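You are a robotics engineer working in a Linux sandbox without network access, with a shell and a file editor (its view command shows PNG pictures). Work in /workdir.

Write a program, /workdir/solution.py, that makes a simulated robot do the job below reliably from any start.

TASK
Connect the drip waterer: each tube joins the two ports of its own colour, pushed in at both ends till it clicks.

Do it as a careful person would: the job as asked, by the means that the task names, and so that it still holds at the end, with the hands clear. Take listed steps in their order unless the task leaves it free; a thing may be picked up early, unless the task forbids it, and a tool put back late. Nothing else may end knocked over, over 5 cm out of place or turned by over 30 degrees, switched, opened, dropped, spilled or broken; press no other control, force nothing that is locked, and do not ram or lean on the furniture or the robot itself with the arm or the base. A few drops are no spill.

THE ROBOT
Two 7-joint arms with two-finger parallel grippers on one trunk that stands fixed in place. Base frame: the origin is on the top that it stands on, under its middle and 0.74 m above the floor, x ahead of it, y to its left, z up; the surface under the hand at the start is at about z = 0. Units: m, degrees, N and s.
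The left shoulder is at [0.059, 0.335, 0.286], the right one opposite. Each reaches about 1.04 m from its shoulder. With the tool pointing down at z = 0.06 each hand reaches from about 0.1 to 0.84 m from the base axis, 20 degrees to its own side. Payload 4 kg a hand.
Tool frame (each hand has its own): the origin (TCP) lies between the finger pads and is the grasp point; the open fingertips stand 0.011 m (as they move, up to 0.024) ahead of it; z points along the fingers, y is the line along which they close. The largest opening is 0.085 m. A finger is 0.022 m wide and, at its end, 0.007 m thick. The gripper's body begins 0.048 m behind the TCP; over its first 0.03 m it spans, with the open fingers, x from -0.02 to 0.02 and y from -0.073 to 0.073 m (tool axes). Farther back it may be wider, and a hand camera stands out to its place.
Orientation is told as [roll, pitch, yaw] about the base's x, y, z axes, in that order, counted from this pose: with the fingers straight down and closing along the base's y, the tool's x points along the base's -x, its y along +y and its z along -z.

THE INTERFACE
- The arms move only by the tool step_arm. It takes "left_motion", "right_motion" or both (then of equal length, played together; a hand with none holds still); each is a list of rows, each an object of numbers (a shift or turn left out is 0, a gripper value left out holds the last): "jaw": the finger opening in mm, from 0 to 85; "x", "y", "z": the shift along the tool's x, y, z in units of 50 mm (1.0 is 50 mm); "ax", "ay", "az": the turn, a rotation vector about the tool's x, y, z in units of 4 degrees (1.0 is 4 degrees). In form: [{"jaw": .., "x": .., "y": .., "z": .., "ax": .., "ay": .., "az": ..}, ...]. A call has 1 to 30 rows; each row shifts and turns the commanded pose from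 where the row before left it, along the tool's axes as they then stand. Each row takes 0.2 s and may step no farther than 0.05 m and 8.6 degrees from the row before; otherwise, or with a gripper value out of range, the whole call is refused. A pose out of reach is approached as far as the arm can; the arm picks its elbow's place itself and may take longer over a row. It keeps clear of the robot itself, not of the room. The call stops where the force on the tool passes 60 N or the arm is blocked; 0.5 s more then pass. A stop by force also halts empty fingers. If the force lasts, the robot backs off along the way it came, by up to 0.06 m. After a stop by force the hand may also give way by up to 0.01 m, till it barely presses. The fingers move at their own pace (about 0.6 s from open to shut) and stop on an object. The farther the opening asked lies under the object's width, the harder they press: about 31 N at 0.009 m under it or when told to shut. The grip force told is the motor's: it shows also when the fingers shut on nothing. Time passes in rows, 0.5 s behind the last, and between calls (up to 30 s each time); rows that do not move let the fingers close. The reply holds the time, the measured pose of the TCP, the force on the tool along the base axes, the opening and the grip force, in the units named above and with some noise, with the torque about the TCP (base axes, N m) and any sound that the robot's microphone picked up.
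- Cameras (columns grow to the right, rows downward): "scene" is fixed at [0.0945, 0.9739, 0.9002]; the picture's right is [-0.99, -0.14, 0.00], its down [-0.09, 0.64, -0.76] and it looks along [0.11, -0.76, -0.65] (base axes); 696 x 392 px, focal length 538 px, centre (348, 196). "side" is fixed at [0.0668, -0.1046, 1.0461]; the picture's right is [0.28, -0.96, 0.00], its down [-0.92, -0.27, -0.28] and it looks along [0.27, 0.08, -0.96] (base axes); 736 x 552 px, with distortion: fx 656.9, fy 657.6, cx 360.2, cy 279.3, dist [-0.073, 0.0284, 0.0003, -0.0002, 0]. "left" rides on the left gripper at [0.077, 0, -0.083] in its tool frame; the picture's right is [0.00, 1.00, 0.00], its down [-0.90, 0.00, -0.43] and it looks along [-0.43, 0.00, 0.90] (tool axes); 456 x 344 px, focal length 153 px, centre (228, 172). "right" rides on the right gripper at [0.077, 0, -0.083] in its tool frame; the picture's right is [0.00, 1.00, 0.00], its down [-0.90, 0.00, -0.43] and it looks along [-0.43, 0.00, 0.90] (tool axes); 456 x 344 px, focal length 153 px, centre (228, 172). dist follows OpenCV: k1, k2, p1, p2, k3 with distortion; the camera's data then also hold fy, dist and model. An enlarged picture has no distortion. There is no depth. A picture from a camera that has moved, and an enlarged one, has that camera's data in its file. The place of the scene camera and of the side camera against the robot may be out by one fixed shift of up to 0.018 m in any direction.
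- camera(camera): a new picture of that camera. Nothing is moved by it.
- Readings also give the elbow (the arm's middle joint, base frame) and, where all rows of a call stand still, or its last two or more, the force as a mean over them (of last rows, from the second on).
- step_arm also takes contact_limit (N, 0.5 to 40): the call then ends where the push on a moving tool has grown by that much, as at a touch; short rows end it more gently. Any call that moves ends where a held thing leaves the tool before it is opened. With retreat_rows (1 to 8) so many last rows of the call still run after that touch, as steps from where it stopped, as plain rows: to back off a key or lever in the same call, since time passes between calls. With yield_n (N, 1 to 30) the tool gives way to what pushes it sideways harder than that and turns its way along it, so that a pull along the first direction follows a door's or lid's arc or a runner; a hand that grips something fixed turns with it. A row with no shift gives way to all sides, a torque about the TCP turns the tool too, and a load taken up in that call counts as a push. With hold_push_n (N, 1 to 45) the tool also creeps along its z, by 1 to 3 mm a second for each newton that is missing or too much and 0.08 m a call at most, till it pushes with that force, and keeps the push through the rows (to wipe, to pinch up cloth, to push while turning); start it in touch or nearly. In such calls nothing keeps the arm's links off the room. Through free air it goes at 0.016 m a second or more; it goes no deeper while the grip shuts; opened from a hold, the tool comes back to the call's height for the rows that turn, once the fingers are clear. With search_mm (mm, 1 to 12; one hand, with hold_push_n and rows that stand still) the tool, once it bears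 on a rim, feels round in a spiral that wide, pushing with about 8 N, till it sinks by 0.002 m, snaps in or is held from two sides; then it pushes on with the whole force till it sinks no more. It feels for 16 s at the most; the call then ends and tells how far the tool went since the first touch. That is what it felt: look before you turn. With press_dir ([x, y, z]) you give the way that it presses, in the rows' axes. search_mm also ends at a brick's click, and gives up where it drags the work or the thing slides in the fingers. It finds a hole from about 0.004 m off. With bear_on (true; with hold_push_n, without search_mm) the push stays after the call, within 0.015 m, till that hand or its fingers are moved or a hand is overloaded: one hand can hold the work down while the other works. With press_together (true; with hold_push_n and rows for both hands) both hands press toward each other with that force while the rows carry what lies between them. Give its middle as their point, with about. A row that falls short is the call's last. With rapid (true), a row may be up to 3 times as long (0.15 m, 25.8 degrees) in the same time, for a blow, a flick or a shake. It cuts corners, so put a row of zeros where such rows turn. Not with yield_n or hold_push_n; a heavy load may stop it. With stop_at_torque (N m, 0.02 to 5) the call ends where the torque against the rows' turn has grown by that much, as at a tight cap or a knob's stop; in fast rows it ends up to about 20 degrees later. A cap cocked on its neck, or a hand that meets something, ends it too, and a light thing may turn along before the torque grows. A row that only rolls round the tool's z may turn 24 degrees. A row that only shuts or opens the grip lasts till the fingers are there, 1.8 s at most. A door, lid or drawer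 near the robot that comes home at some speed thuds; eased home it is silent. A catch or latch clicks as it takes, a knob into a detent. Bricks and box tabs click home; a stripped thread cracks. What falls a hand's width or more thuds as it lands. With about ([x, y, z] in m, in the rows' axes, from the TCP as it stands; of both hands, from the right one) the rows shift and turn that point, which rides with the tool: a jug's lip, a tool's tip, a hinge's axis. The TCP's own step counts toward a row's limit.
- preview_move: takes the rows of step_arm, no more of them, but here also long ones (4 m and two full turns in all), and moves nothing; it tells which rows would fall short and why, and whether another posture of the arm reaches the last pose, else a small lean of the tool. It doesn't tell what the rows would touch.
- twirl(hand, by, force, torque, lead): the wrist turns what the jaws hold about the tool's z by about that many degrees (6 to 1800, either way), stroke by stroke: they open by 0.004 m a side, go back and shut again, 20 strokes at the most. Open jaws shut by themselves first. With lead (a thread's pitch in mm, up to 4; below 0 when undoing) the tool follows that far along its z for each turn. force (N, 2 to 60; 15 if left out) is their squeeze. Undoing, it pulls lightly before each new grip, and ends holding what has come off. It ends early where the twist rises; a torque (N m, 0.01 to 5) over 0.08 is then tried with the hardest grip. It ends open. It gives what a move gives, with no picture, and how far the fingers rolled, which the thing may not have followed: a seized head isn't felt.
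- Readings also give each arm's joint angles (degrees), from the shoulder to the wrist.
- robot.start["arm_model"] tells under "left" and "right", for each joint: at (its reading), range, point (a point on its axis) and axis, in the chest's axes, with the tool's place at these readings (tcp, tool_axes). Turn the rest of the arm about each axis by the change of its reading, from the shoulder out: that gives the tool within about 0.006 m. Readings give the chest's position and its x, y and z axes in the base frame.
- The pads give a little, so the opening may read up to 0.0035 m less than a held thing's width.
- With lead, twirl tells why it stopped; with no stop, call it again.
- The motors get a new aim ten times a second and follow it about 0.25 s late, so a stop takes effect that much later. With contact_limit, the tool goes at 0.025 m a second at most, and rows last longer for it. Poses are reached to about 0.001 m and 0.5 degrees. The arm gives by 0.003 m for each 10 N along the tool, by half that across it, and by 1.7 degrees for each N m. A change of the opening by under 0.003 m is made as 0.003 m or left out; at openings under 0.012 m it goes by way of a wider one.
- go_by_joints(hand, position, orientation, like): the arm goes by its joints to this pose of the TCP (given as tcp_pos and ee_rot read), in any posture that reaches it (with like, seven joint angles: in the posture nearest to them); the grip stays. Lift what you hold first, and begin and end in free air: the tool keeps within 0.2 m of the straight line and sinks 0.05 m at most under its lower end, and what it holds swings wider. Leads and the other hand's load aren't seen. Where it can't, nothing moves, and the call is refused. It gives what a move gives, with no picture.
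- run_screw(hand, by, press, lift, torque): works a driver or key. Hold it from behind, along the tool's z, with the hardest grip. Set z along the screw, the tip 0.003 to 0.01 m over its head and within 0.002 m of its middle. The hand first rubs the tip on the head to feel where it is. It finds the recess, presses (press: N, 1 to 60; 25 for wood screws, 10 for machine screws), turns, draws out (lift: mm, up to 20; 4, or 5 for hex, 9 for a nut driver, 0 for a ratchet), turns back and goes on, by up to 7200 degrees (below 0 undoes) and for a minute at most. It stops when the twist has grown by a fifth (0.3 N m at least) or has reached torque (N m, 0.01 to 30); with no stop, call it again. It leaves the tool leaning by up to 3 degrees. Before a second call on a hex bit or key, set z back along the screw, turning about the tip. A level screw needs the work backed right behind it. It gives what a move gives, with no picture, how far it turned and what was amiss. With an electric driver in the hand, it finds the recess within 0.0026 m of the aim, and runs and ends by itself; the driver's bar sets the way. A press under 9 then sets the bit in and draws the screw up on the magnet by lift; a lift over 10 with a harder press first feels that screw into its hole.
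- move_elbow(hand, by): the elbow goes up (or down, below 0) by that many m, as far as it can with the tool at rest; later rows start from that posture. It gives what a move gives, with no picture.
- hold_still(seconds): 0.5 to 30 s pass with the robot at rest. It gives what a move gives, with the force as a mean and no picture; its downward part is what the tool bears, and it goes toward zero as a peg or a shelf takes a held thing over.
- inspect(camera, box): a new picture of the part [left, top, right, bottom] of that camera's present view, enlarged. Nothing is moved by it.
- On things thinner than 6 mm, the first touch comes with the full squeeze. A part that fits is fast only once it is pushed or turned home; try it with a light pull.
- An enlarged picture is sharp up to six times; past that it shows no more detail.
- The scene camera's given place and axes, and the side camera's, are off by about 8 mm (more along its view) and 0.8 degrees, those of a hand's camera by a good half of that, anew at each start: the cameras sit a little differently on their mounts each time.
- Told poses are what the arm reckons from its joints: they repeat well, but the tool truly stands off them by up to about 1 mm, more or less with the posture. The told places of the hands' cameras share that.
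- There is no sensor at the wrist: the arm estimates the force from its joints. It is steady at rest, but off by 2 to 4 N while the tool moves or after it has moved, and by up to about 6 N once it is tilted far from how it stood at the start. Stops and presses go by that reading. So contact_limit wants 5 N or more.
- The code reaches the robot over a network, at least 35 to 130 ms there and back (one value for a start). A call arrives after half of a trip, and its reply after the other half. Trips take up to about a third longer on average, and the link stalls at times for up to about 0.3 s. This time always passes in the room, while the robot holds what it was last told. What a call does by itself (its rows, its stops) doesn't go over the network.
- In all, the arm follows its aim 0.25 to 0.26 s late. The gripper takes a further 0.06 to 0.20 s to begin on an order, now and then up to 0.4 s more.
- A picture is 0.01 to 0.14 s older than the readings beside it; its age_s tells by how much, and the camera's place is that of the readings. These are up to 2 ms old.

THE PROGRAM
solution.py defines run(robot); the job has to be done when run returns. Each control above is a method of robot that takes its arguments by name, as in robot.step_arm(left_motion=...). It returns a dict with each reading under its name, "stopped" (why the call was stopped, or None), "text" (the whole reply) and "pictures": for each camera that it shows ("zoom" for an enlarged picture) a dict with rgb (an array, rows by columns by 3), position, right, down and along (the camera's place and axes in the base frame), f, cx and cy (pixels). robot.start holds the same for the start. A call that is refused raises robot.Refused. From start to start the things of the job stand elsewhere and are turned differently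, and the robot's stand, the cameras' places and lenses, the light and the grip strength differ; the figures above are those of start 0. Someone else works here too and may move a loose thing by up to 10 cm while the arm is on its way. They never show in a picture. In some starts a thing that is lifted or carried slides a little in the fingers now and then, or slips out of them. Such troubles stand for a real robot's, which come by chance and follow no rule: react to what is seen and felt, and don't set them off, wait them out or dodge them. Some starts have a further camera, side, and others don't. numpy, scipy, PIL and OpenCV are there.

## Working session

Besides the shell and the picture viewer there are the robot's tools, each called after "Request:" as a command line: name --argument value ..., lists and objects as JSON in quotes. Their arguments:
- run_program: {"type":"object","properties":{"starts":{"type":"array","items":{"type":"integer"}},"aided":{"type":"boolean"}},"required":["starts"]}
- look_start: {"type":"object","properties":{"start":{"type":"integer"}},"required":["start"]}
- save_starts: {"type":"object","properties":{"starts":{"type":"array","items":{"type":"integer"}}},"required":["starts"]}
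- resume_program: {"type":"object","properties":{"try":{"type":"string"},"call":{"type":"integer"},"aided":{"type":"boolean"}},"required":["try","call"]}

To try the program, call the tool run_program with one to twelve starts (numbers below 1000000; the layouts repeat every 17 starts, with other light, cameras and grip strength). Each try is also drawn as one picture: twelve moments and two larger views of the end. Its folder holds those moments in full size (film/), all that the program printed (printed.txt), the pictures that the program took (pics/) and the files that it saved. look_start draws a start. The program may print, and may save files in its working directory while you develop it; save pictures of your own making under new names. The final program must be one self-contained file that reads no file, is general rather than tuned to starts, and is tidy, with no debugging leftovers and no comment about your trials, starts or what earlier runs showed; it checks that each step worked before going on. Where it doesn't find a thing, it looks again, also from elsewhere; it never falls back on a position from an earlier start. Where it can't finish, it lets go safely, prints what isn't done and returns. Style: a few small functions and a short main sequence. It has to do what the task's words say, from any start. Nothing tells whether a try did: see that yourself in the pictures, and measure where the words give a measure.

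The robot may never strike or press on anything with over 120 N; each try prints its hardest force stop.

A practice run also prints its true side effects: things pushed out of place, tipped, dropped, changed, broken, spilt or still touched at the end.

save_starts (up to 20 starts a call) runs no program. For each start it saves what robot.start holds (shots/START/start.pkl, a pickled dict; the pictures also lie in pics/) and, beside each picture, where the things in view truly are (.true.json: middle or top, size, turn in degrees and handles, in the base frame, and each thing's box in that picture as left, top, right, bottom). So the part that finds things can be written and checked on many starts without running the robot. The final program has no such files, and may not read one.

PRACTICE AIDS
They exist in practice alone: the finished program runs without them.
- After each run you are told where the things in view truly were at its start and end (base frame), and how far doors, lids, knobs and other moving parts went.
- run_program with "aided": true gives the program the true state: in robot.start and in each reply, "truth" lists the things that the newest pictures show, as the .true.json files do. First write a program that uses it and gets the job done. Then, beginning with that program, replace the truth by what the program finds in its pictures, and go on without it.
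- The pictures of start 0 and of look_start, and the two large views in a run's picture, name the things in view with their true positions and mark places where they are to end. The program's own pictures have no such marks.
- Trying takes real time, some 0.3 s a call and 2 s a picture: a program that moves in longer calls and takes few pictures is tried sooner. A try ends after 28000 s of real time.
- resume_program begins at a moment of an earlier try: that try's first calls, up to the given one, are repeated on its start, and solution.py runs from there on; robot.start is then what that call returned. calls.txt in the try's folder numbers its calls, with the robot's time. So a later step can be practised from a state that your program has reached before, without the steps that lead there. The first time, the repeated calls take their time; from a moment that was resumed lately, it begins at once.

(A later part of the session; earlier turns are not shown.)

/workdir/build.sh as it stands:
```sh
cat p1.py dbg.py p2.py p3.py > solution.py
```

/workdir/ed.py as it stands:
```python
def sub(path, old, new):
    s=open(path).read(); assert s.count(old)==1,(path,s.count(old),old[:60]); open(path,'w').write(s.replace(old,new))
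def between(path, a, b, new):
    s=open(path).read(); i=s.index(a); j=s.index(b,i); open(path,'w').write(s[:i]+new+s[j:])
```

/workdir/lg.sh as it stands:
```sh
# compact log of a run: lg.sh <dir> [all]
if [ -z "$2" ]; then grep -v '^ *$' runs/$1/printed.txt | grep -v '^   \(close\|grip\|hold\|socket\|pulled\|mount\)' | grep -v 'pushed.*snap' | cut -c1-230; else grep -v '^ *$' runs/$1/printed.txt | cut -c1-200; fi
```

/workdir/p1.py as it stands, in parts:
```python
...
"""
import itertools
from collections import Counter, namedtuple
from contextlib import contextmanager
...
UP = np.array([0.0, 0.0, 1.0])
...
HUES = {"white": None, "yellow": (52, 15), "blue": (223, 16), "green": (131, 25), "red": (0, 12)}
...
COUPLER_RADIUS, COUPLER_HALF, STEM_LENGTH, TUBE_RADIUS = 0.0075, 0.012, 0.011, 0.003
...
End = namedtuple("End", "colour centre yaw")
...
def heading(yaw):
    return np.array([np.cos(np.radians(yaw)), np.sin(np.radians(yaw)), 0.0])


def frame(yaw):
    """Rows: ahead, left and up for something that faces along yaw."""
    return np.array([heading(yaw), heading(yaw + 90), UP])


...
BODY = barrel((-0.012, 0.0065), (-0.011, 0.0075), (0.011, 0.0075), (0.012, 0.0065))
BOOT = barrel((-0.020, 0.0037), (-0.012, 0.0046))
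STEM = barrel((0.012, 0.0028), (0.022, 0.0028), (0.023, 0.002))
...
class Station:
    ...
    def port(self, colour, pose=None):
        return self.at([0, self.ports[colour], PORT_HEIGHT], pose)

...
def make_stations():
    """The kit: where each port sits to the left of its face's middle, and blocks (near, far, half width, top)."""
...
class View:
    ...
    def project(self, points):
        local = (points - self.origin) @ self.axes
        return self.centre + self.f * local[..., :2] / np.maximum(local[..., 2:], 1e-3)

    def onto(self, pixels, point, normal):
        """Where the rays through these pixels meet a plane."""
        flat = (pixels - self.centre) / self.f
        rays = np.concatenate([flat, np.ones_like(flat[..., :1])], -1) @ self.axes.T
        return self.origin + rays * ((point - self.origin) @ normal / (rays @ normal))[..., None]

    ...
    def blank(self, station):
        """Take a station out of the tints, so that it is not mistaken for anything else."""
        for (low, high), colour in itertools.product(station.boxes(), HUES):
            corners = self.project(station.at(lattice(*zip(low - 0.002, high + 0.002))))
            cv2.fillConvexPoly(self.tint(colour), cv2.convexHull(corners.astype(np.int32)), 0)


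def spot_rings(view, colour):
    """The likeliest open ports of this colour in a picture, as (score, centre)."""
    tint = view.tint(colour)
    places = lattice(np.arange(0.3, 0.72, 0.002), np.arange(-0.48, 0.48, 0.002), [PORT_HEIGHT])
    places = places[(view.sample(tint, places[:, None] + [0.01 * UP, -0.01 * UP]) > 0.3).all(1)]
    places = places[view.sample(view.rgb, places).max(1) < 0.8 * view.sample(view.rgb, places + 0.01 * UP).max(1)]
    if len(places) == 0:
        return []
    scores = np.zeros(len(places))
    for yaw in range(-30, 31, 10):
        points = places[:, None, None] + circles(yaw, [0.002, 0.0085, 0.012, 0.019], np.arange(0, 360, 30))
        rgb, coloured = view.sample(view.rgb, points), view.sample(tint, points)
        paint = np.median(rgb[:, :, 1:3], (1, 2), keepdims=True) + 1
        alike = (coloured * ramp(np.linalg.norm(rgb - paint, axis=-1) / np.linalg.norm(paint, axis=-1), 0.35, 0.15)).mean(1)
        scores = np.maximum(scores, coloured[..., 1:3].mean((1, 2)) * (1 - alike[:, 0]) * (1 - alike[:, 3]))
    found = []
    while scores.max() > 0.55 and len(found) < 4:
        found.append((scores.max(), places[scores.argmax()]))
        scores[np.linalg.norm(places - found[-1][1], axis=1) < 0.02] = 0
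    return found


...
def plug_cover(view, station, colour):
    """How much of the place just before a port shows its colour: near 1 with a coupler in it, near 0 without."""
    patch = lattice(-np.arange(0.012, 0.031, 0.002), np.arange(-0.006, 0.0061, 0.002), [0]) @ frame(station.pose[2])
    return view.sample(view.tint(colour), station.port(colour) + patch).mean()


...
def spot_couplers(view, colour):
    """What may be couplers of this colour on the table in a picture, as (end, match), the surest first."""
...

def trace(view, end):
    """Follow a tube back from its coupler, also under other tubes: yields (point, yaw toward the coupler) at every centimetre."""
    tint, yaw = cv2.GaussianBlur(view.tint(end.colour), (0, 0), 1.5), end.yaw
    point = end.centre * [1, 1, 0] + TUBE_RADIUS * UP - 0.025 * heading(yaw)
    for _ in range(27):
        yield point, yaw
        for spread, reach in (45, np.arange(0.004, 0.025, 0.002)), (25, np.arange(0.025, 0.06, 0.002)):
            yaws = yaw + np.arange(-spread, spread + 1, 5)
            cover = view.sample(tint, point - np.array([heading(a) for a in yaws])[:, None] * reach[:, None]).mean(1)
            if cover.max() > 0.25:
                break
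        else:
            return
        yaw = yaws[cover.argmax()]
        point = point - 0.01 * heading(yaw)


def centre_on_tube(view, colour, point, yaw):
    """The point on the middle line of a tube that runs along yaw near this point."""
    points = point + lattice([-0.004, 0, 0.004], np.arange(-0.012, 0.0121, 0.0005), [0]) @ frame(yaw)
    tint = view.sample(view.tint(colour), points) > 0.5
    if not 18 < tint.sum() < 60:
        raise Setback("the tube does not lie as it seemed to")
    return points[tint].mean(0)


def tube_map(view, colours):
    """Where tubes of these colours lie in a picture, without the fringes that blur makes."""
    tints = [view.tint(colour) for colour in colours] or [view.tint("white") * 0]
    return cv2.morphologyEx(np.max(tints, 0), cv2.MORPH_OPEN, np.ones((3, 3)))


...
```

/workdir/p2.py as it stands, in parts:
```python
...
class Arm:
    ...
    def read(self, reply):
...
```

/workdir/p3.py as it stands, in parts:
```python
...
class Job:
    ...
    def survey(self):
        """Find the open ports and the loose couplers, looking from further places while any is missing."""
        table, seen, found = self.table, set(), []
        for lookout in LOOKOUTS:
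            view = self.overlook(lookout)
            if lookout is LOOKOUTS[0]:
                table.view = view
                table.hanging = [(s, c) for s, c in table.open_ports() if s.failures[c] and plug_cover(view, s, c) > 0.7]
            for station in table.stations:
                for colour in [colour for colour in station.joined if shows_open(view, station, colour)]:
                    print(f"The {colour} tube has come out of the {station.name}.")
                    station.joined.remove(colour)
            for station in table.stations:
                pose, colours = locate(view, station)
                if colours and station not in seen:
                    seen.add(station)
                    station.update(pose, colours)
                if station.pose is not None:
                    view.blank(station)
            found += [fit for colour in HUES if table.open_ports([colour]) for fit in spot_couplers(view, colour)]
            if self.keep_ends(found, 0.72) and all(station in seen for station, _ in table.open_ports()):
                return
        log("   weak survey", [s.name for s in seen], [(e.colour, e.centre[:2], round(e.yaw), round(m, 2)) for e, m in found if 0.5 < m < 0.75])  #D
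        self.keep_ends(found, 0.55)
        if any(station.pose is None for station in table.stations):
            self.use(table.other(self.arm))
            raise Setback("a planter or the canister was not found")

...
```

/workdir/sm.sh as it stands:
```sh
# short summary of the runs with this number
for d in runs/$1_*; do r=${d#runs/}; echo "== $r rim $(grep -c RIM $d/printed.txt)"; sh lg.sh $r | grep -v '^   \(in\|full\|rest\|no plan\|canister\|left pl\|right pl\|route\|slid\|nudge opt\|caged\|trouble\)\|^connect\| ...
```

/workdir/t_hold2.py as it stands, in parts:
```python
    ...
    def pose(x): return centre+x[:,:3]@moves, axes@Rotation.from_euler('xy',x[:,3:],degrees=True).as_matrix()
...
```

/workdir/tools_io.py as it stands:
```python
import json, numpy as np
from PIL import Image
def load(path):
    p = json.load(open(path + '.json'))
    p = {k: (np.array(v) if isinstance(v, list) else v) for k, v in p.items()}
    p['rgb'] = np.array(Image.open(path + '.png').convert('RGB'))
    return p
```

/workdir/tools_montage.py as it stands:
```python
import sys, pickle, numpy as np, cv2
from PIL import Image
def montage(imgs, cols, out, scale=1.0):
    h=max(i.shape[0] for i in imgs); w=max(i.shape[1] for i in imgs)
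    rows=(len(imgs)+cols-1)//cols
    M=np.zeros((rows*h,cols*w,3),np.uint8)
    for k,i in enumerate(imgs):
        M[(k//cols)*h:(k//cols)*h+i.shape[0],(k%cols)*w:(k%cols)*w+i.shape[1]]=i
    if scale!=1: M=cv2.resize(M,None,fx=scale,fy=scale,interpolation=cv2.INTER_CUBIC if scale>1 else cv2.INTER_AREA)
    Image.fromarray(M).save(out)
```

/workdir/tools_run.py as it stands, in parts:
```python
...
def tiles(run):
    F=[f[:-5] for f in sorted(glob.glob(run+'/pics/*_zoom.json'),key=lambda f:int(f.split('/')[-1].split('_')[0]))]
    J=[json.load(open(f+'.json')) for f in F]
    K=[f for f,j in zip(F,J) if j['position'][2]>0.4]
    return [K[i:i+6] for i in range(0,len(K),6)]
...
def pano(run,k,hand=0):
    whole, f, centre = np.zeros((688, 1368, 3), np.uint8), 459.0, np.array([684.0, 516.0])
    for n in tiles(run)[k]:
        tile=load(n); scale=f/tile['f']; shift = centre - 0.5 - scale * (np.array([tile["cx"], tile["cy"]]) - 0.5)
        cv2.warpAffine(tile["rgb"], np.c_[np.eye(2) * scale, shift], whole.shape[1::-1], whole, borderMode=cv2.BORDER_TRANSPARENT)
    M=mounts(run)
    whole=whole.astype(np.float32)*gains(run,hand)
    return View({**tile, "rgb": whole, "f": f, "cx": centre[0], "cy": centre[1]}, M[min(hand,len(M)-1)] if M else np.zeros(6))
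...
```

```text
truly, at the start (base frame, m): red tube middle [0.249, 0.138, 0.004]; red coupler middle [0.247, 0.416, 0.007], turned 4.0 degrees; red coupler middle [0.261, -0.139, 0.007], turned 30.0 degrees; blue tube middle [0.252, -0.029, 0.003]; blue coupler middle [0.287, 0.212, 0.007], turned 1.0 degrees; blue coupler middle [0.215, -0.27, 0.007], turned -2.0 degrees; green tube middle [0.376, -0.072, 0.004]; green coupler middle [0.338, 0.109, 0.007], turned 8.0 degrees; green coupler middle [0.417, -0.251, 0.007], turned 10.0 degrees; yellow tube middle [0.341, -0.188, 0.004]; yellow coupler middle [0.276, -0.05, 0.007], turned 31.0 degrees; yellow coupler middle [0.375, -0.338, 0.007], turned 3.0 degrees; white tube middle [0.373, 0.227, 0.004]; white coupler middle [0.349, 0.37, 0.007], turned 8.0 degrees; white coupler middle [0.396, 0.084, 0.007], turned 8.0 degrees; water canister middle [0.578, 0.129, 0.083], turned -103.0 degrees
truly, at the end (base frame, m): red tube middle [0.382, 0.15, 0.016]; red coupler middle [0.49, 0.36, 0.036], turned -91.0 degrees; red coupler middle [0.469, -0.055, 0.036], turned -86.0 degrees; blue tube middle [0.373, 0.132, 0.015]; blue coupler middle [0.494, 0.28, 0.036], turned 97.0 degrees; blue coupler middle [0.469, -0.015, 0.036], turned 32.0 degrees; green tube middle [0.404, -0.217, 0.027]; green coupler middle [0.469, -0.095, 0.036], turned 100.0 degrees; green coupler middle [0.496, -0.326, 0.036], turned -90.0 degrees; yellow tube middle [0.406, -0.206, 0.024]; yellow coupler middle [0.469, -0.135, 0.036], turned -124.0 degrees; yellow coupler middle [0.497, -0.246, 0.036], turned -89.0 degrees; white tube middle [0.392, 0.094, 0.025]; white coupler middle [0.455, 0.158, 0.036], turned -105.0 degrees;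 white coupler middle [0.469, 0.025, 0.036], turned 89.0 degrees
                                                                                                                                                                                                                                                                                                                                                                                                                                                                                                                                                                                                                                                                                                                                                                                                                                                                                                                                                                                                                                                                                                                                                                                                                                                                                                                                                                                                                                                                                                                                                                                                                                                                                                                                                                                                                                                                                                                                                                                                                                                                                                                                                                                                                                                                                                                                                                                                                               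                                                                                                                          
Every tube has clicked home at both ends.

start 118: the program ran to its end; ended at 921 s after 623 calls; force stops 0; side effects: none; picture: runs/031_start118/film.png
truly, at the start (base frame, m): red tube middle [0.241, 0.073, 0.003]; red coupler middle [0.268, 0.351, 0.007], turned -8.0 degrees; red coupler middle [0.194, -0.202, 0.007], turned -8.0 degrees; blue tube middle [0.239, -0.018, 0.006]; blue coupler middle [0.213, 0.23, 0.007], turned 110.0 degrees; blue coupler middle [0.272, -0.264, 0.007], turned 4.0 degrees; green tube middle [0.369, -0.248, 0.004]; green coupler middle [0.333, -0.067, 0.007], turned 10.0 degrees; green coupler middle [0.405, -0.429, 0.007], turned 10.0 degrees; yellow tube middle [0.439, -0.145, 0.004]; yellow coupler middle [0.451, 0.009, 0.007], turned -6.0 degrees; yellow coupler middle [0.426, -0.299, 0.007], turned -6.0 degrees; white tube middle [0.241, 0.11, 0.006]; white coupler middle [0.309, 0.237, 0.007], turned 131.0 degrees; white coupler middle [0.177, -0.018, 0.007], turned -23.0 degrees; water canister middle [0.555, 0.14, 0.083], turned -94.0 degrees
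truly, at the end (base frame, m): red tube middle [0.422, 0.16, 0.014]; red coupler middle [0.557, 0.368, 0.036], turned -83.0 degrees; red coupler middle [0.469, -0.055, 0.036], turned -3.0 degrees; blue tube middle [0.417, 0.134, 0.03]; blue coupler middle [0.569, 0.289, 0.036], turned 98.0 degrees; blue coupler middle [0.469, -0.015, 0.036], turned 18.0 degrees; green tube middle [0.466, -0.213, 0.028]; green coupler middle [0.469, -0.095, 0.036], turned -120.0 degrees; green coupler middle [0.603, -0.272, 0.036], turned -63.0 degrees; yellow tube middle [0.456, -0.205, 0.021]; yellow coupler middle [0.47, -0.135, 0.036], turned -130.0 degrees; yellow coupler middle [0.568, -0.2, 0.036], turned -61.0 degrees; white tube middle [0.379, 0.079, 0.026]; white coupler middle [0.43, 0.15, 0.036], turned -95.0 degrees; white coupler middle [0.469, 0.025, 0.035], turned 76.0 degrees
                                                                                                                                                                                                                                                                                                                                                                                                                                                                                                                                                                                                                                                                                                                                                                                                                                                                                                                                                                                                                                                                                                                                                                                                                                                                                                                                                                                                                                                                                                                                                                    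                                                                                                                                                                                                                                                                                                                                                                                                                                                                                                                                                                                                                                                                                                                                                                                                                                                                                                                                                                                     
Every tube has clicked home at both ends.
```

```bash
cd /workdir; sh lg.sh 031_start104 | grep -v '^   \(in\|full\)' | cut -c1-175 | tail -70
```

```text
   no plan for white [0.3631 0.218 ] -113 canister left crowded None
   no plan for white [0.3631 0.218 ] -113 canister right crowded None
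   rest at [0.4  0.08] -23 0.29
shift white [0.3631 0.218 ] -113 right [0.3631 0.218 ] [-113.    0.    0.] 22 0.0051
Setback: the coupler does not lie as it seemed to
   weak survey ['right planter', 'canister', 'pump', 'left planter'] [('yellow', ([ 0.381 , -0.1948]), 71, (0.54)), ('white', ([0.3629, 0.2164]), -112, (0.58))]
   no plan for white [0.3629 0.2164] -112 canister left crowded None
   no plan for white [0.3629 0.2164] -112 canister right crowded None
   rest at [0.4  0.08] -22 0.29
shift white [0.3629 0.2164] -112 right [0.3629 0.2164] [-112.    0.    0.] 22 0.0051
Setback: the coupler does not lie as it seemed to
   weak survey ['right planter', 'canister', 'pump', 'left planter'] [('white', ([0.364 , 0.2468]), -127, (0.51)), ('white', ([0.3629, 0.2178]), -113, (0.58)), ('white', ([0.3
   no plan for white [0.3629 0.2178] -113 canister left crowded None
   no plan for white [0.3629 0.2178] -113 canister right crowded None
connect yellow [ 0.3831 -0.3702] to right planter right [-88.  22.   0.]
   weak survey ['canister', 'pump', 'left planter'] [('white', ([0.3642, 0.2472]), -127, (0.51)), ('white', ([0.3643, 0.2473]), -127, (0.51)), ('white', ([0.3641, 0.2468]), -1
   no plan for white [0.3628 0.216 ] -111 canister left crowded None
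   no plan for white [0.3628 0.216 ] -111 canister right crowded None
connect yellow [ 0.3656 -0.0457] to pump left [90. 16.  0.]
   weak survey ['canister', 'pump', 'left planter'] [('white', ([0.3663, 0.2479]), -134, (0.52)), ('white', ([0.3623, 0.2171]), -111, (0.55))]
   no plan for white [0.3623 0.2171] -111 canister left crowded None
   no plan for white [0.3623 0.2171] -111 canister right crowded None
connect red [0.3402 0.3971] to left planter left [79. 16.  8.]
   weak survey ['canister', 'pump'] [('white', ([0.365 , 0.2468]), -131, (0.5)), ('white', ([0.3621, 0.2181]), -112, (0.55)), ('white', ([0.3621, 0.2181]), -112, (0.55)), ('wh
   no plan for white [0.3621 0.2181] -112 canister left crowded None
   no plan for white [0.3621 0.2181] -112 canister right crowded None
connect red [ 0.2372 -0.1155] to pump right [-102.   28.    0.]
   weak survey ['canister'] [('white', ([0.3629, 0.2447]), -128, (0.57)), ('white', ([0.3617, 0.2418]), -129, (0.52)), ('white', ([0.3619, 0.2421]), -128, (0.52)), ('white', (
   no plan for white [0.3629 0.2447] -128 canister left crowded None
   no plan for white [0.3629 0.2447] -128 canister right crowded None
   rest at [0.4  0.08] -38 0.34
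shift white [0.3629 0.2447] -128 left [0.3629 0.2447] [232.   0.   0.] 22 0.0051
Setback: the coupler does not lie as it seemed to
   weak survey ['canister'] [('white', ([0.3637, 0.2453]), -130, (0.56))]
   no plan for white [0.3637 0.2453] -130 canister left crowded None
   no plan for white [0.3637 0.2453] -130 canister right crowded None
   rest at [0.4  0.08] -40 0.33
shift white [0.3637 0.2453] -130 left [0.3637 0.2453] [230.   0.   0.] 22 0.0051
Setback: the coupler does not lie as it seemed to
   weak survey ['canister'] [('white', ([0.3639, 0.2458]), -128, (0.55)), ('white', ([0.3641, 0.246 ]), -128, (0.55)), ('white', ([0.3623, 0.2163]), -111, (0.53)), ('white', (
   weak survey ['canister'] [('white', ([0.3632, 0.2452]), -127, (0.58)), ('white', ([0.3628, 0.2151]), -111, (0.56)), ('white', ([0.3627, 0.2145]), -110, (0.56)), ('white', (
   no plan for white [0.3632 0.2452] -127 canister right crowded None
   no plan for white [0.3632 0.2452] -127 canister left crowded None
   rest at [0.38 0.14] -97 0.19
shift white [0.3632 0.2452] -127 right [0.3632 0.2452] [-127.    0.    0.] 22 0.0051
Setback: the coupler does not lie as it seemed to
   weak survey ['canister'] [('white', ([0.3631, 0.2447]), -128, (0.57)), ('white', ([0.3622, 0.2425]), -129, (0.52)), ('white', ([0.3629, 0.2158]), -112, (0.57)), ('white', (
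   no plan for white [0.3631 0.2447] -128 canister right crowded None
   no plan for white [0.3631 0.2447] -128 canister left crowded None
   rest at [0.38 0.14] -98 0.19
shift white [0.3631 0.2447] -128 right [0.3631 0.2447] [-128.    0.    0.] 22 0.0051
Setback: the coupler does not lie as it seemed to
   weak survey ['canister'] [('white', ([0.3633, 0.2447]), -129, (0.57)), ('white', ([0.3631, 0.2162]), -112, (0.57)), ('white', ([0.3631, 0.216 ]), -112, (0.57)), ('white', (
   no plan for white [0.3631 0.2162] -112 canister right crowded None
   no plan for white [0.3631 0.2162] -112 canister left crowded None
   rest at [0.38 0.12] -112 0.15
shift white [0.3631 0.2162] -112 right [0.3631 0.2162] [-112.    0.    0.] 22 0.0051
Setback: the coupler does not lie as it seemed to
   weak survey ['canister'] [('white', ([0.3627, 0.2446]), -127, (0.56)), ('white', ([0.3635, 0.2164]), -112, (0.56)), ('white', ([0.3634, 0.2163]), -112, (0.56)), ('white', (
   no plan for white [0.3635 0.2164] -112 canister right crowded None
   no plan for white [0.3635 0.2164] -112 canister left crowded None
   rest at [0.38 0.12] -112 0.15
shift white [0.3635 0.2164] -112 right [0.3635 0.2164] [-112.    0.    0.] 22 0.0051
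Setback: the coupler does not lie as it seemed to
   weak survey ['canister'] [('white', ([0.3628, 0.2451]), -127, (0.57)), ('white', ([0.3619, 0.242 ]), -128, (0.52)), ('white', ([0.3618, 0.2419]), -129, (0.52)), ('white', (
   no plan for white [0.3628 0.2451] -127 canister left crowded None
   no plan for white [0.3628 0.2451] -127 canister right crowded None
   weak survey ['canister'] [('white', ([0.3647, 0.2462]), -129, (0.55)), ('white', ([0.3621, 0.2164]), -111, (0.55)), ('white', ([0.3621, 0.2163]), -110, (0.54)), ('white', (
   weak survey ['canister'] [('white', ([0.3628, 0.2439]), -129, (0.57)), ('white', ([0.362 , 0.2417]), -128, (0.53)), ('white', ([0.3628, 0.2158]), -112, (0.56)), ('white', (
Not done: the white tube is not plugged into the canister.
```

```bash
cd /workdir; sh sm.sh 031 120 | grep -v 'weak survey' | awk '/^== 031_start104/{s=1;next} /^==/{s=0} !s'
```

```text
== 031_start102 rim 1
     > None pop [ 0.4275 -0.0943  0.0568] [ 1.3  0.2 -1.3] 577.3
== 031_start105 rim 0
shift yellow [ 0.2967 -0.045 ] 97 left [ 0.2967 -0.045 ] [97.  0.  0.] 22 0.0051
   again 4.7 0.78
   again 0.3 0.55
shift red [0.2302 0.3428] 87 left [0.2302 0.3428] [87. 10. 15.] 22 0
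== 031_start106 rim 0
shift white [0.3668 0.2439] 90 left [0.3668 0.2439] [90.  0.  0.] 22 0.0051
shift blue [ 0.3796 -0.1862] -79 right [ 0.3796 -0.1862] [-79.   0.   0.] 22 0.0051
Setback: the coupler has got away from between the fingers
== 031_start107 rim 0
shift white [0.4351 0.115 ] -79 right [0.4351 0.115 ] [-79.   0.  15.] 22 0
shift red [0.1962 0.2495] 82 left [0.1962 0.2495] [82. 20. 15.] 22 0
== 031_start108 rim 1
   pushed [-4.4  0.2 -2.3] [-6.9  2.1  0.6] None
   pushed [-3.5  1.4 -2.1] [-8.6 -0.5  0.1] None
== 031_start109 rim 1
   nudge from [  0.5672  -0.1812 -31.7485] to [ 0.5581 -0.2486 -7.7485] [-32.   7.   0.]
shift yellow [ 0.3882 -0.3681] -90 right [ 0.3888 -0.1063] [-85.  10.   0.] 13 0
shift yellow [ 0.3241 -0.012 ] 124 left [ 0.3241 -0.012 ] [124.  10.   0.] 22 0.0051
   again 10.7 0.75
shift red [0.1444 0.3155] 98 right [0.1444 0.3155] [-262.   20.   15.] 22 0
Setback: the right arm found no way: it found no way there; nothing moved
shift red [0.1446 0.3154] 98 right [0.1636 0.2123] [-252.   10.    0.] 13 0
== 031_start111 rim 0
shift yellow [ 0.4323 -0.1191] 100 left [ 0.4323 -0.1191] [100.  10. -15.] 22 0
== 031_start112 rim 2
shift yellow [ 0.3622 -0.1033] 97 left [ 0.3622 -0.1033] [97.  0.  0.] 22 0.0051
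   again -0.2 0.53
Setback: the coupler sits askew in the fingers
shift yellow [ 0.3676 -0.1225] 65 left [ 0.3676 -0.1225] [65.  0.  0.] 22 0.0051
shift red [0.2468 0.3858] 91 left [0.2468 0.3858] [91. 10. 15.] 22 0
== 031_start113 rim 0
shift yellow [0.4376 0.0754] 98 left [0.4376 0.0754] [98.  0.  0.] 22 0
   pushed [-7.4  0.  -0.5] [-1.5  2.7  3.1] None
   pushed [-2.6  0.5  1.3] [-2.6  1.1  4.5] None
Setback: the yellow coupler did not click home
shift blue [ 0.4004 -0.1537] -79 right [ 0.3903 -0.0997] [-74.  10.   0.] 13 0
shift red [0.1854 0.3436] 94 right [0.1854 0.3436] [-266.   20.   15.] 22 0
     > stopped in row 2 (right hand): the held thing left the tool; the commanded pose  None [0.1945 0.3345 0.0382] [ 1.
Setback: the fingers met something as they shut
shift red [0.1829 0.3438] 91 right [0.1962 0.2299] [-259.   10.    0.] 13 0
== 031_start114 rim 0
shift yellow [ 0.2796 -0.0595] 122 left [ 0.2796 -0.0595] [122.  10.   0.] 22 0.0051
shift blue [ 0.247  -0.1178] -106 right [ 0.247  -0.1178] [-106.   10.    0.] 22 0.0051
   down [0.6912 0.8993 5.7545] [-0.7  0.2 -1.1]
Setback: the fingers met something on their way down
shift blue [ 0.2463 -0.1178] -105 right [ 0.2463 -0.1178] [-105.   10.    0.] 22 0.0051
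   down [0.3494 1.2327 5.2545] [-0.1  0.3 -0.9]
Setback: the fingers met something on their way down
shift blue [ 0.2465 -0.1175] -107 left [0.2797 0.0029] [73.  0.  0.] 13 0
shift blue [ 0.2803 -0.0776] -140 right [ 0.2803 -0.0776] [-140.    0.    0.] 22 0.0051
Setback: the coupler has got away from between the fingers
shift blue [ 0.3326 -0.0523] -60 left [ 0.3326 -0.0523] [120.   0.   0.] 22 0.0051
shift green [ 0.417  -0.2532] -76 left [ 0.4084 -0.2193] [104.   0.   0.] 13 0
shift green [ 0.3554 -0.0383] 90 left [ 0.3554 -0.0383] [90.  0.  0.] 22 0.0051
   pushed [-3.3  1.3 -1.9] [-6.8 -0.9 -0.6] None
== 031_start118 rim 0
   nudge from [ 0.5804  0.2937 22.9406] to [ 0.5764  0.3366 10.9406] [23.  7.  0.]
   nudge from [ 0.5923 -0.1737  6.9173] to [ 0.5916 -0.2366 26.9173] [-173.   -7.    0.]
shift yellow [ 0.4424 -0.0169] 76 left [ 0.4424 -0.0169] [ 76.  20. -15.] 22 0
Setback: it slipped out of the fingers
   pushed [-1.5 -0.   0.3] [-4.7  2.4  0.1] None
```

```bash
cd /workdir; sh lg.sh 031_start104 | grep -v '^   \(in\|full\|weak\)' | cut -c1-150 | head -30; python tools_run.py runs/031_start104 3 0 5 8 11 14 -1
```

```text
   canister at [ 0.4914  0.1579 -6.8962] was None 
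   left planter at [0.4728 0.3162 3.158 ] was None 
   right planter at [  0.5654  -0.2311 -13.0466] was None 
   nudge options [(-13, (0.78)), (-9, (0.74)), (-5, (0.73)), (-1, (0.75)), (3, (0.53)), (7, (0.68)), (11, (0.72))]
   nudge from [  0.5654  -0.2311 -13.0466] to [ 0.5569 -0.2679  2.9534] [-193.   -7.    0.]
   slid [0.9555 9.7432 0.6383] [-2.2 10.4  4.8] 0.0108
   slid [2.7555 2.8432 0.9383] [ 2.4 13.6  4. ] 0.0099
   right planter at [ 0.5628 -0.2647  0.7996] was [  0.5654  -0.2311 -13.0466] 
connect green [ 0.457 -0.229] to right planter right [-86.  10.   8.]
   no plan for green [ 0.4326 -0.0195] 81 pump left crowded None
   no plan for green [ 0.4326 -0.0195] 81 pump right crowded None
   rest at [ 0.32 -0.12] 111 0.22
shift green [ 0.4326 -0.0195] 81 left [ 0.4301 -0.1737] [86. 10.  0.] 13 0
     fly left [  0.3964  -0.2578   0.105  116.0256  10.       0.    ] strain 2.28 [ 61.  78.  20.   5. -19. 106.   5.]
     fly left [  0.3972  -0.2581   0.1389 116.0256  10.       0.    ] strain 4.08 [ 61.  75.   4.   5.  -3. 107.   4.]
     fly left [  0.3972  -0.2581   0.21   116.0256  10.       0.    ] strain 8.76 [ 60.  69.   1.   5.   0. 110.   4.]
   no plan for green [ 0.4134 -0.1061] 70 pump left crowded None
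   no plan for green [ 0.4134 -0.1061] 70 pump right crowded None
   rest at [ 0.32 -0.26] 70 0.27
shift green [ 0.4134 -0.1061] 70 left [ 0.4134 -0.1061] [70. 10.  0.] 22 0.0051
connect green [ 0.32 -0.26] to pump left [70. 10.  8.] regrip
   caged 4.8 -0.4 -8 0.73
   again 5.5 0.78
connect blue [0.4178 0.2082] to left planter left [89. 16. -8.]
   no plan for blue [ 0.4225 -0.1646] -87 pump right  [ 0.4199 -0.1097  0.003 ]
   no plan for blue [ 0.4225 -0.1646] -87 pump left  [ 0.4199 -0.1097  0.003 ]
   rest at [ 0.32 -0.1 ] -87 0.16
shift blue [ 0.4225 -0.1646] -87 right [ 0.4171 -0.0698] [-82.   0.   0.] 13 0
connect blue [ 0.322  -0.1044] to pump right [-77.  16.   0.]
connect white [0.3865 0.0273] to pump right [-90.  16.   0.]
```

View /workdir/tmp/a.png

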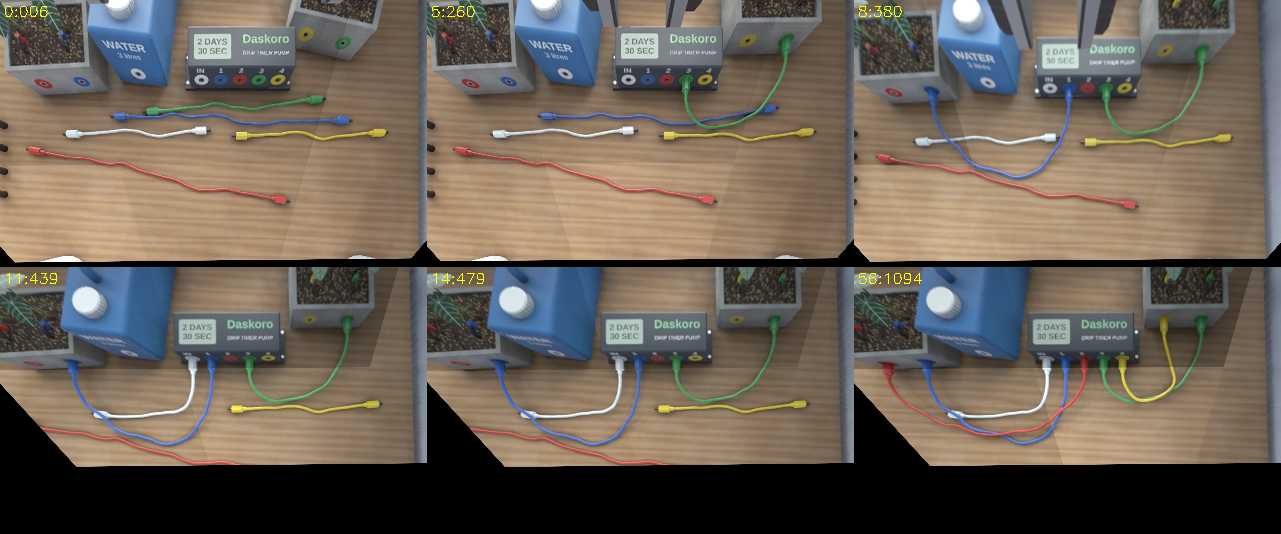

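```bash
cd /workdir; cat > t_veil.py <<'E'
# fits of the loose couplers in surveys of a run: t_veil.py run colour k...
from tools_run import *
from tools_montage import montage
run='runs/'+sys.argv[1]; colour=sys.argv[2]; L=[]
t=open(run+'/printed.txt').read(); S=make_stations()
S[0].pose=np.array(re.findall(r'mount \[(.*?)\]',t)[0].split()[6:9],float)
for st in S[1:]: st.pose=np.array(re.findall(st.name+r' at \[(.*?)\]',t)[-1].split(),float)
for k in map(int,sys.argv[3:]):
    v=pano(run,k,1)
    for st in S: st.joined=set(st.ports); v.blank(st)
    F=spot_couplers(v,colour); print(k,[(e.centre[:2].round(3).tolist(),round(e.yaw),round(m,2)) for e,m in F if m>0.45])
    if F:
        im=v.rgb.clip(0,255).astype(np.uint8); im=cv2.resize(im,None,fx=3,fy=3,interpolation=cv2.INTER_CUBIC); e=F[0][0]
        for part in BODY,BOOT,STEM: cv2.polylines(im,[cv2.convexHull((v.project(e.centre+part@frame(e.yaw))*3).astype(np.int32))],True,(255,0,255),1)
        c=(v.project(e.centre)*3).astype(int); L.append(cv2.getRectSubPix(im,(300,220),(float(c[0]),float(c[1]))))
montage(L,4,'tmp/a.png',1.0)
E
python t_veil.py 031_start104 white 9 10 11 12 30 31 32 54 | grep -v '^   '
```

```text
9 [([0.364, 0.247], -126, np.float64(0.52))]
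10 [([0.364, 0.248], 60, np.float64(0.46)), ([0.363, 0.244], 49, np.float64(0.46))]
11 [([0.363, 0.218], -113, np.float64(0.58)), ([0.363, 0.218], -113, np.float64(0.58))]
12 [([0.365, 0.247], 52, np.float64(0.49))]
30 [([0.381, 0.235], -130, np.float64(0.56))]
31 [([0.375, 0.233], -128, np.float64(0.5)), ([0.376, 0.233], -129, np.float64(0.5))]
32 []
54 [([0.363, 0.244], -129, np.float64(0.57))]
```

View /workdir/tmp/a.png

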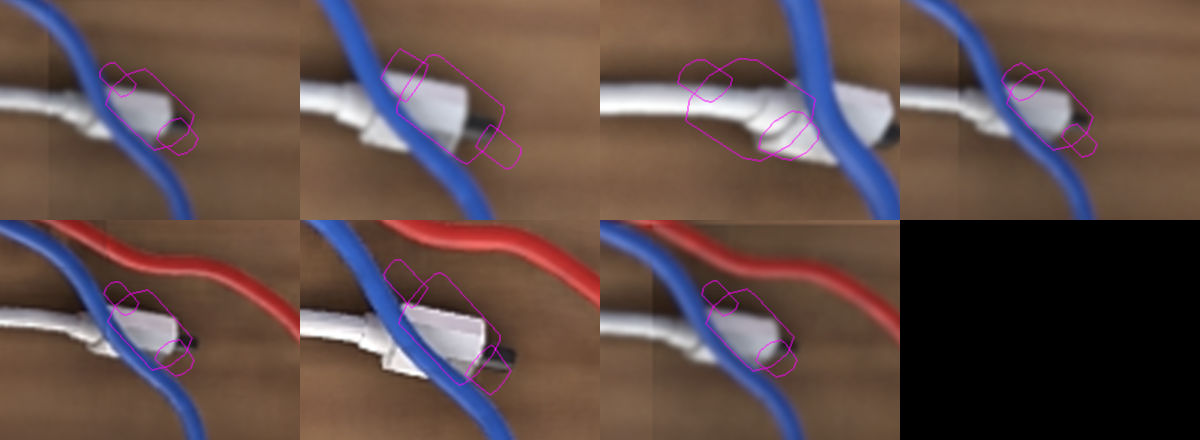

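```bash
cd /workdir; cat > tmp/e1.py <<'E'
from ed import *
sub('p1.py','''            cv2.fillConvexPoly(self.tint(colour), cv2.convexHull(corners.astype(np.int32)), 0)
''','''            cv2.fillConvexPoly(self.tint(colour), cv2.convexHull(corners.astype(np.int32)), 0)

    def mend(self):
        """Fill in each tint where another tube lies across it."""
        coloured = cv2.dilate(tube_map(self, HUES), np.ones((3, 3)))
        for tint in self.tints.values():
            bridged = cv2.morphologyEx(tint, cv2.MORPH_CLOSE, cv2.getStructuringElement(cv2.MORPH_ELLIPSE, (15, 15)))
            np.maximum(tint, np.minimum(bridged, coloured), out=tint)
''')
sub('p3.py','''                    view.blank(station)
''','''                    view.blank(station)
            view.mend()
''')
sub('t_veil.py','    F=spot','    v.mend(); F=spot')
E
python tmp/e1.py; sh build.sh; python t_veil.py 031_start104 white 9 10 11 12 30 31 32 54 | grep -v '^   '
cat > t_mend.py <<'E'
from tools_run import *
n=0
for run in sorted(glob.glob('runs/'+sys.argv[1]+'_*')):
    t=open(run+'/printed.txt').read(); S=make_stations()
    S[0].pose=np.array(re.findall(r'mount \[(.*?)\]',t)[0].split()[6:9],float)
    for st in S[1:]: st.pose=np.array(re.findall(st.name+r' at \[(.*?)\]',t)[-1].split(),float)
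    for k in range(1,min(16,len(tiles(run))),2):
        v=pano(run,k,0)
        for st in S: st.joined=set(st.ports); v.blank(st)
        A={c:[f for f in spot_couplers(v,c) if f[1]>0.55] for c in HUES}; v.mend(); B={c:[f for f in spot_couplers(v,c) if f[1]>0.55] for c in HUES}
        for c in HUES:
            n+=len(A[c])
            same=lambda f,G:any(np.linalg.norm(f[0].centre-g[0].centre)<0.003 and abs((f[0].yaw-g[0].yaw+180)%360-180)<12 and abs(f[1]-g[1])<0.08 for g in G)
            a=[f for f in A[c] if not same(f,B[c])]; b=[f for f in B[c] if not same(f,A[c])]
            fmt=lambda F:[(*e.centre[:2].round(3).tolist(),round(e.yaw),round(float(m),2)) for e,m in F[:3]]
            if a or b: print(run[5:],k,c,fmt(a),'->',fmt(b),flush=True)
print(n)
E
timeout 560 python t_mend.py 031 2>&1 | grep -v '^   ' | cut -c1-200 | tail -40
```

```text
9 [([0.366, 0.24], 85, np.float64(0.81))]
10 [([0.365, 0.239], 86, np.float64(0.81))]
11 [([0.366, 0.239], 81, np.float64(0.8))]
12 [([0.366, 0.24], 86, np.float64(0.8))]
30 [([0.383, 0.23], 83, np.float64(0.85))]
31 [([0.379, 0.23], 84, np.float64(0.85))]
32 [([0.382, 0.228], 82, np.float64(0.85))]
54 [([0.366, 0.239], 86, np.float64(0.84))]
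031_start112 1 yellow [] -> [(0.367, -0.129, 113, 0.61)]
031_start112 3 white [(0.301, -0.465, 135, 0.6), (0.319, -0.466, 144, 0.58)] -> [(0.431, 0.031, -20, 0.61), (0.31, -0.468, 145, 0.59)]
031_start112 3 yellow [] -> [(0.371, -0.123, 113, 0.6)]
031_start112 5 yellow [(0.368, -0.123, 65, 0.9)] -> []
031_start112 9 white [(0.282, -0.464, 143, 0.6)] -> [(0.318, -0.466, 145, 0.58)]
031_start112 9 yellow [] -> [(0.404, -0.24, 162, 0.59), (0.385, -0.175, 65, 0.57), (0.39, -0.156, 67, 0.55)]
031_start112 11 white [(0.237, -0.468, 113, 0.64), (0.168, -0.461, 137, 0.63), (0.26, -0.465, 127, 0.62)] -> [(0.232, -0.468, 113, 0.63), (0.171, -0.463, 127, 0.62), (0.361, -0.462, 145, 0.56)]
031_start112 11 yellow [] -> [(0.389, -0.15, 57, 0.63), (0.399, -0.141, 35, 0.62), (0.398, -0.142, -167, 0.62)]
031_start113 1 white [(0.374, 0.101, -87, 0.88)] -> [(0.374, 0.1, -89, 0.8)]
031_start113 3 yellow [] -> [(0.44, -0.139, -30, 0.65), (0.42, -0.122, -22, 0.63), (0.42, -0.122, -22, 0.63)]
031_start113 5 white [(0.374, 0.1, -88, 0.87)] -> [(0.374, 0.099, -90, 0.75)]
031_start113 5 yellow [] -> [(0.407, -0.131, 154, 0.61)]
031_start113 7 yellow [] -> [(0.38, -0.236, -71, 0.65), (0.387, -0.174, 63, 0.65), (0.389, -0.171, 61, 0.65)]
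031_start113 9 yellow [] -> [(0.382, -0.166, 62, 0.64), (0.382, -0.167, 62, 0.64), (0.383, -0.166, 61, 0.64)]
031_start113 9 blue [(0.415, -0.225, -81, 0.73)] -> [(0.416, -0.231, -82, 0.76)]
031_start113 11 yellow [(0.437, -0.157, 16, 0.58)] -> [(0.38, -0.234, -72, 0.66), (0.38, -0.237, -70, 0.66), (0.377, -0.2, -111, 0.57)]
031_start113 13 yellow [(0.38, -0.169, 62, 0.57)] -> [(0.381, -0.165, 64, 0.67), (0.373, -0.219, -76, 0.65)]
031_start113 13 blue [] -> [(0.401, -0.154, -80, 0.84)]
031_start113 15 yellow [(0.38, -0.193, -117, 0.57), (0.38, -0.194, -116, 0.57), (0.404, -0.16, -159, 0.57)] -> [(0.379, -0.226, 96, 0.66), (0.379, -0.226, 96, 0.66), (0.392, -0.167, 66, 0.64)]
031_start114 3 white [] -> [(0.294, 0.056, -114, 0.58), (0.376, 0.105, -106, 0.55)]
031_start114 5 yellow [] -> [(0.416, -0.232, -22, 0.6), (0.416, -0.232, -22, 0.6), (0.416, -0.232, -23, 0.6)]
031_start114 5 green [(0.423, -0.25, -77, 0.67)] -> [(0.424, -0.25, -77, 0.85), (0.424, -0.25, -76, 0.85)]
031_start114 7 yellow [] -> [(0.389, -0.163, 60, 0.59), (0.389, -0.163, 59, 0.59), (0.389, -0.163, 60, 0.59)]
031_start114 9 yellow [] -> [(0.39, -0.163, 58, 0.58), (0.39, -0.163, 58, 0.58), (0.39, -0.162, 59, 0.58)]
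031_start114 11 white [] -> [(0.376, 0.105, -106, 0.56), (0.424, 0.035, -29, 0.55), (0.407, 0.043, -36, 0.55)]
031_start114 11 yellow [(0.474, -0.269, -9, 0.64), (0.474, -0.269, -9, 0.64)] -> [(0.471, -0.264, 9, 0.64), (0.392, -0.173, 65, 0.56), (0.38, -0.206, 87, 0.55)]
031_start114 13 yellow [] -> [(0.474, -0.269, -8, 0.63), (0.424, -0.152, 25, 0.57), (0.425, -0.152, 25, 0.57)]
031_start114 15 white [] -> [(0.363, 0.078, -87, 0.6), (0.363, 0.078, -87, 0.6)]
031_start114 15 yellow [] -> [(0.388, -0.164, 60, 0.58), (0.387, -0.164, 61, 0.58), (0.404, -0.261, -24, 0.56)]
031_start114 15 green [(0.415, -0.242, -73, 0.59)] -> [(0.418, -0.254, -76, 0.77)]
031_start118 1 white [] -> [(0.232, 0.094, -128, 0.61), (0.235, 0.097, -129, 0.6), (0.242, 0.111, -143, 0.57)]
031_start118 1 yellow [] -> [(0.452, 0.002, -70, 0.7)]
031_start118 3 white [] -> [(0.23, 0.097, -129, 0.6), (0.235, 0.104, 73, 0.58)]
031_start118 5 white [] -> [(0.231, 0.093, -128, 0.59), (0.231, 0.093, -129, 0.59)]
031_start118 9 yellow [(0.554, -0.236, 14, 0.61)] -> [(0.547, -0.239, 12, 0.57)]
031_start118 13 white [] -> [(0.361, 0.123, 68, 0.68), (0.364, 0.04, -54, 0.67), (0.493, 0.255, 40, 0.58)]
031_start118 13 yellow [] -> [(0.44, -0.105, 28, 0.59), (0.44, -0.105, 28, 0.59), (0.44, -0.105, 28, 0.59)]
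031_start118 15 white [] -> [(0.358, 0.128, 65, 0.68), (0.362, 0.043, -52, 0.64), (0.463, 0.239, 38, 0.57)]
031_start118 15 yellow [] -> [(0.446, -0.235, 149, 0.63), (0.445, -0.235, 149, 0.63), (0.446, -0.235, 149, 0.63)]
926
```

View /workdir/tmp/a.png

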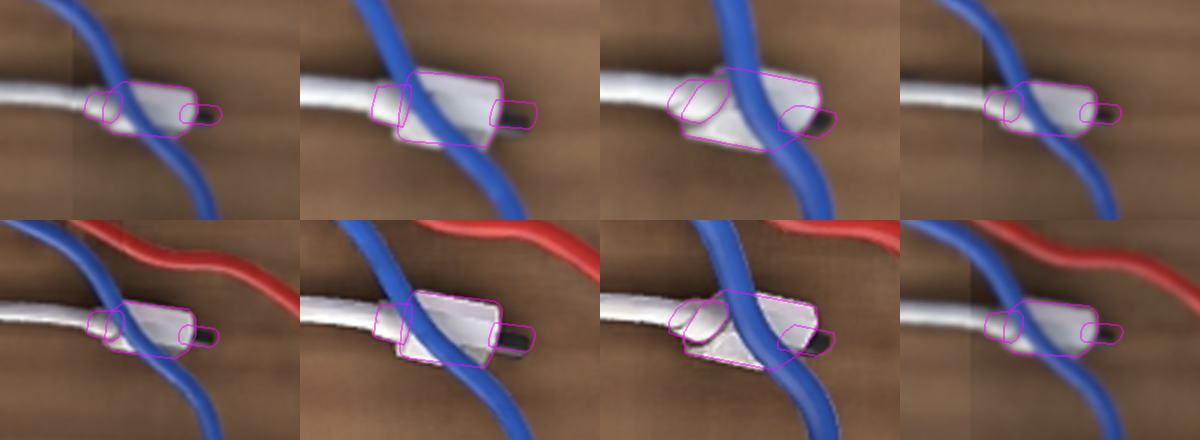

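```bash
cd /workdir; cat > tmp/e1.py <<'E'
from ed import *
between('p1.py','''    def mend(self):''','''def spot_rings''','''    def mended(self):
        """A copy in which each tint is filled in where another tube lies across it."""
        view, disc = copy.copy(self), cv2.getStructuringElement(cv2.MORPH_ELLIPSE, (15, 15))
        coloured = cv2.dilate(tube_map(self, HUES), np.ones((3, 3)))
        view.tints = {colour: np.minimum(cv2.morphologyEx(tube_map(self, [colour]), cv2.MORPH_CLOSE, disc), coloured) for colour in HUES}
        return view


''')
sub('p1.py','import itertools\n','import copy\nimport itertools\n')
sub('p1.py','''def trace(view, end):''','''def trace(view, end, count=27):''')
sub('p1.py','for _ in range(27):','for _ in range(count):')
sub('p1.py','''def centre_on_tube(''','''def far_end(view, end):
    """Roughly where the other end of a coupler's tube is, for when it is hidden itself."""
    seen_at = view.onto(view.project(end.centre), COUPLER_RADIUS * UP, UP)
    *_, (point, yaw) = trace(view, end._replace(centre=seen_at), 60)
    return End(end.colour, (point + 0.008 * heading(yaw)) * [1, 1, 0] + COUPLER_RADIUS * UP, (yaw + 360) % 360 - 180)


def centre_on_tube(''')
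sub('p3.py','''            view.mend()
''','')
sub('t_veil.py','v.mend(); F=spot_couplers(v,','F=spot_couplers(v.mended(),')
E
python tmp/e1.py; sh build.sh; python t_veil.py 031_start104 white 9 10 11 54 | grep -v '^   '
cat > t_mend.py <<'E'
from tools_run import *
n=0; D=[]
for run in sorted(glob.glob('runs/'+sys.argv[1]+'_*')):
    t=open(run+'/printed.txt').read(); S=make_stations()
    S[0].pose=np.array(re.findall(r'mount \[(.*?)\]',t)[0].split()[6:9],float)
    for st in S[1:]: st.pose=np.array(re.findall(st.name+r' at \[(.*?)\]',t)[-1].split(),float)
    for k in range(1,min(16,len(tiles(run))),1):
        v=pano(run,k,0)
        if v.origin[0]>0.25: continue
        for st in S: st.joined={c for c in st.ports if plug_cover(v,st,c)>0.7}
        for st in S: v.blank(st)
        m=v.mended(); fmt=lambda F:[(*e.centre[:2].round(3).tolist(),round(e.yaw),round(float(m),2)) for e,m in F[:3]]
        for c in HUES:
            P=[End(c,st.port(c)-COUPLER_HALF*heading(st.pose[2]),st.pose[2]) for st in S if c in st.joined]
            if len(P)==2: continue
            A=[f for f in spot_couplers(v,c) if f[1]>0.72]; n+=1
            A=[f for i,f in enumerate(A) if all(np.linalg.norm(f[0].centre-g[0].centre)>0.02 for g in A[:i])]
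            if len(A)+len(P)<2:
                B=[f for f in spot_couplers(m,c) if f[1]>0.72 and all(np.linalg.norm(f[0].centre-g[0].centre)>0.02 for g in A)]
                print(run[5:],k,c,'mended',fmt(B)[:2],'traced',fmt([(far_end(v,e),0) for e in P+[f[0] for f in A]]),flush=True)
            elif len(A)+len(P)==2:
                a,b=(P+[f[0] for f in A]); e=far_end(v,a); d=(e.centre-b.centre)@frame(b.yaw).T*1000; dy=(e.yaw-b.yaw+180)%360-180
                D.append((len(P),d[0],d[1],dy))
D=np.array(D)
for p in 0,1:
    d=D[D[:,0]==p,1:]; ok=np.linalg.norm(d[:,:2],axis=1)<25; print(p,len(d),ok.mean(),d[ok].mean(0),d[ok].std(0), np.round(d[~ok][:8]).tolist())
E
timeout 560 python t_mend.py 031 2>&1 | grep -v '^   ' | cut -c1-260 | tail -40
```

```text
9 [([0.366, 0.24], 86, np.float64(0.86))]
10 [([0.365, 0.239], 86, np.float64(0.85))]
11 [([0.366, 0.239], 82, np.float64(0.82))]
54 [([0.366, 0.239], 86, np.float64(0.87))]
031_start111 8 yellow mended [] traced [(0.476, -0.247, 5, 0.0)]
031_start111 8 blue mended [] traced []
031_start111 8 green mended [] traced [(0.465, -0.327, -27, 0.0)]
031_start111 11 white mended [] traced []
031_start111 11 yellow mended [] traced [(0.475, -0.247, 5, 0.0)]
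031_start111 11 blue mended [] traced []
031_start111 11 green mended [] traced []
031_start111 11 red mended [] traced [(0.46, 0.332, 35, 0.0)]
031_start112 9 green mended [] traced [(0.502, -0.325, -12, 0.0)]
031_start112 11 green mended [] traced [(0.501, -0.325, -15, 0.0)]
031_start113 4 green mended [] traced [(0.491, -0.337, -13, 0.0)]
031_start113 6 blue mended [(0.425, -0.234, -82, 0.73)] traced [(0.43, -0.233, -90, 0.0)]
031_start113 6 green mended [] traced [(0.393, -0.158, -110, 0.0)]
031_start113 8 blue mended [(0.416, -0.23, -82, 0.72)] traced [(0.419, -0.228, -85, 0.0)]
031_start113 10 white mended [] traced []
031_start113 10 blue mended [(0.425, -0.234, -83, 0.75)] traced [(0.43, -0.234, -90, 0.0)]
031_start113 10 green mended [] traced [(0.393, -0.158, -110, 0.0)]
031_start113 12 blue mended [(0.4, -0.154, -81, 0.79)] traced [(0.402, -0.156, -75, 0.0)]
031_start113 15 white mended [] traced [(0.491, 0.161, 15, 0.0)]
031_start113 15 blue mended [] traced [(0.462, 0.299, 9, 0.0)]
031_start113 15 green mended [] traced []
031_start114 3 white mended [] traced []
031_start114 4 white mended [] traced []
031_start114 7 green mended [] traced [(0.421, -0.247, -58, 0.0)]
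031_start114 9 green mended [] traced [(0.421, -0.247, -62, 0.0)]
031_start114 11 white mended [] traced []
031_start114 11 blue mended [] traced [(0.486, 0.293, 34, 0.0)]
031_start114 11 green mended [] traced [(0.429, -0.248, -59, 0.0)]
031_start114 13 white mended [] traced []
031_start114 13 blue mended [] traced [(0.486, 0.293, 33, 0.0)]
031_start114 15 green mended [] traced [(0.421, -0.25, -84, 0.0)]
031_start118 4 yellow mended [] traced [(0.568, -0.222, 1, 0.0)]
031_start118 10 yellow mended [] traced [(0.57, -0.22, 60, 0.0)]
031_start118 11 yellow mended [] traced [(0.57, -0.22, 60, 0.0)]
031_start118 14 yellow mended [] traced [(0.57, -0.221, 60, 0.0)]
031_start118 14 green mended [] traced [(0.609, -0.296, 10, 0.0)]
031_start118 15 yellow mended [] traced [(0.569, -0.22, 60, 0.0)]
031_start118 15 green mended [] traced [(0.608, -0.296, 5, 0.0)]
0 335 0.991044776119403 [ 7.4183 -0.2345 -4.468 ] [ 4.2949  2.5431 17.3163] [[31.0, 31.0, 76.0], [136.0, 30.0, -10.0], [-341.0, -19.0, 16.0]]
1 48 0.9791666666666666 [ 7.6628 -0.3328 -0.1256] [ 4.4618  2.6733 22.7746] [[-189.0, -33.0, -115.0]]
```

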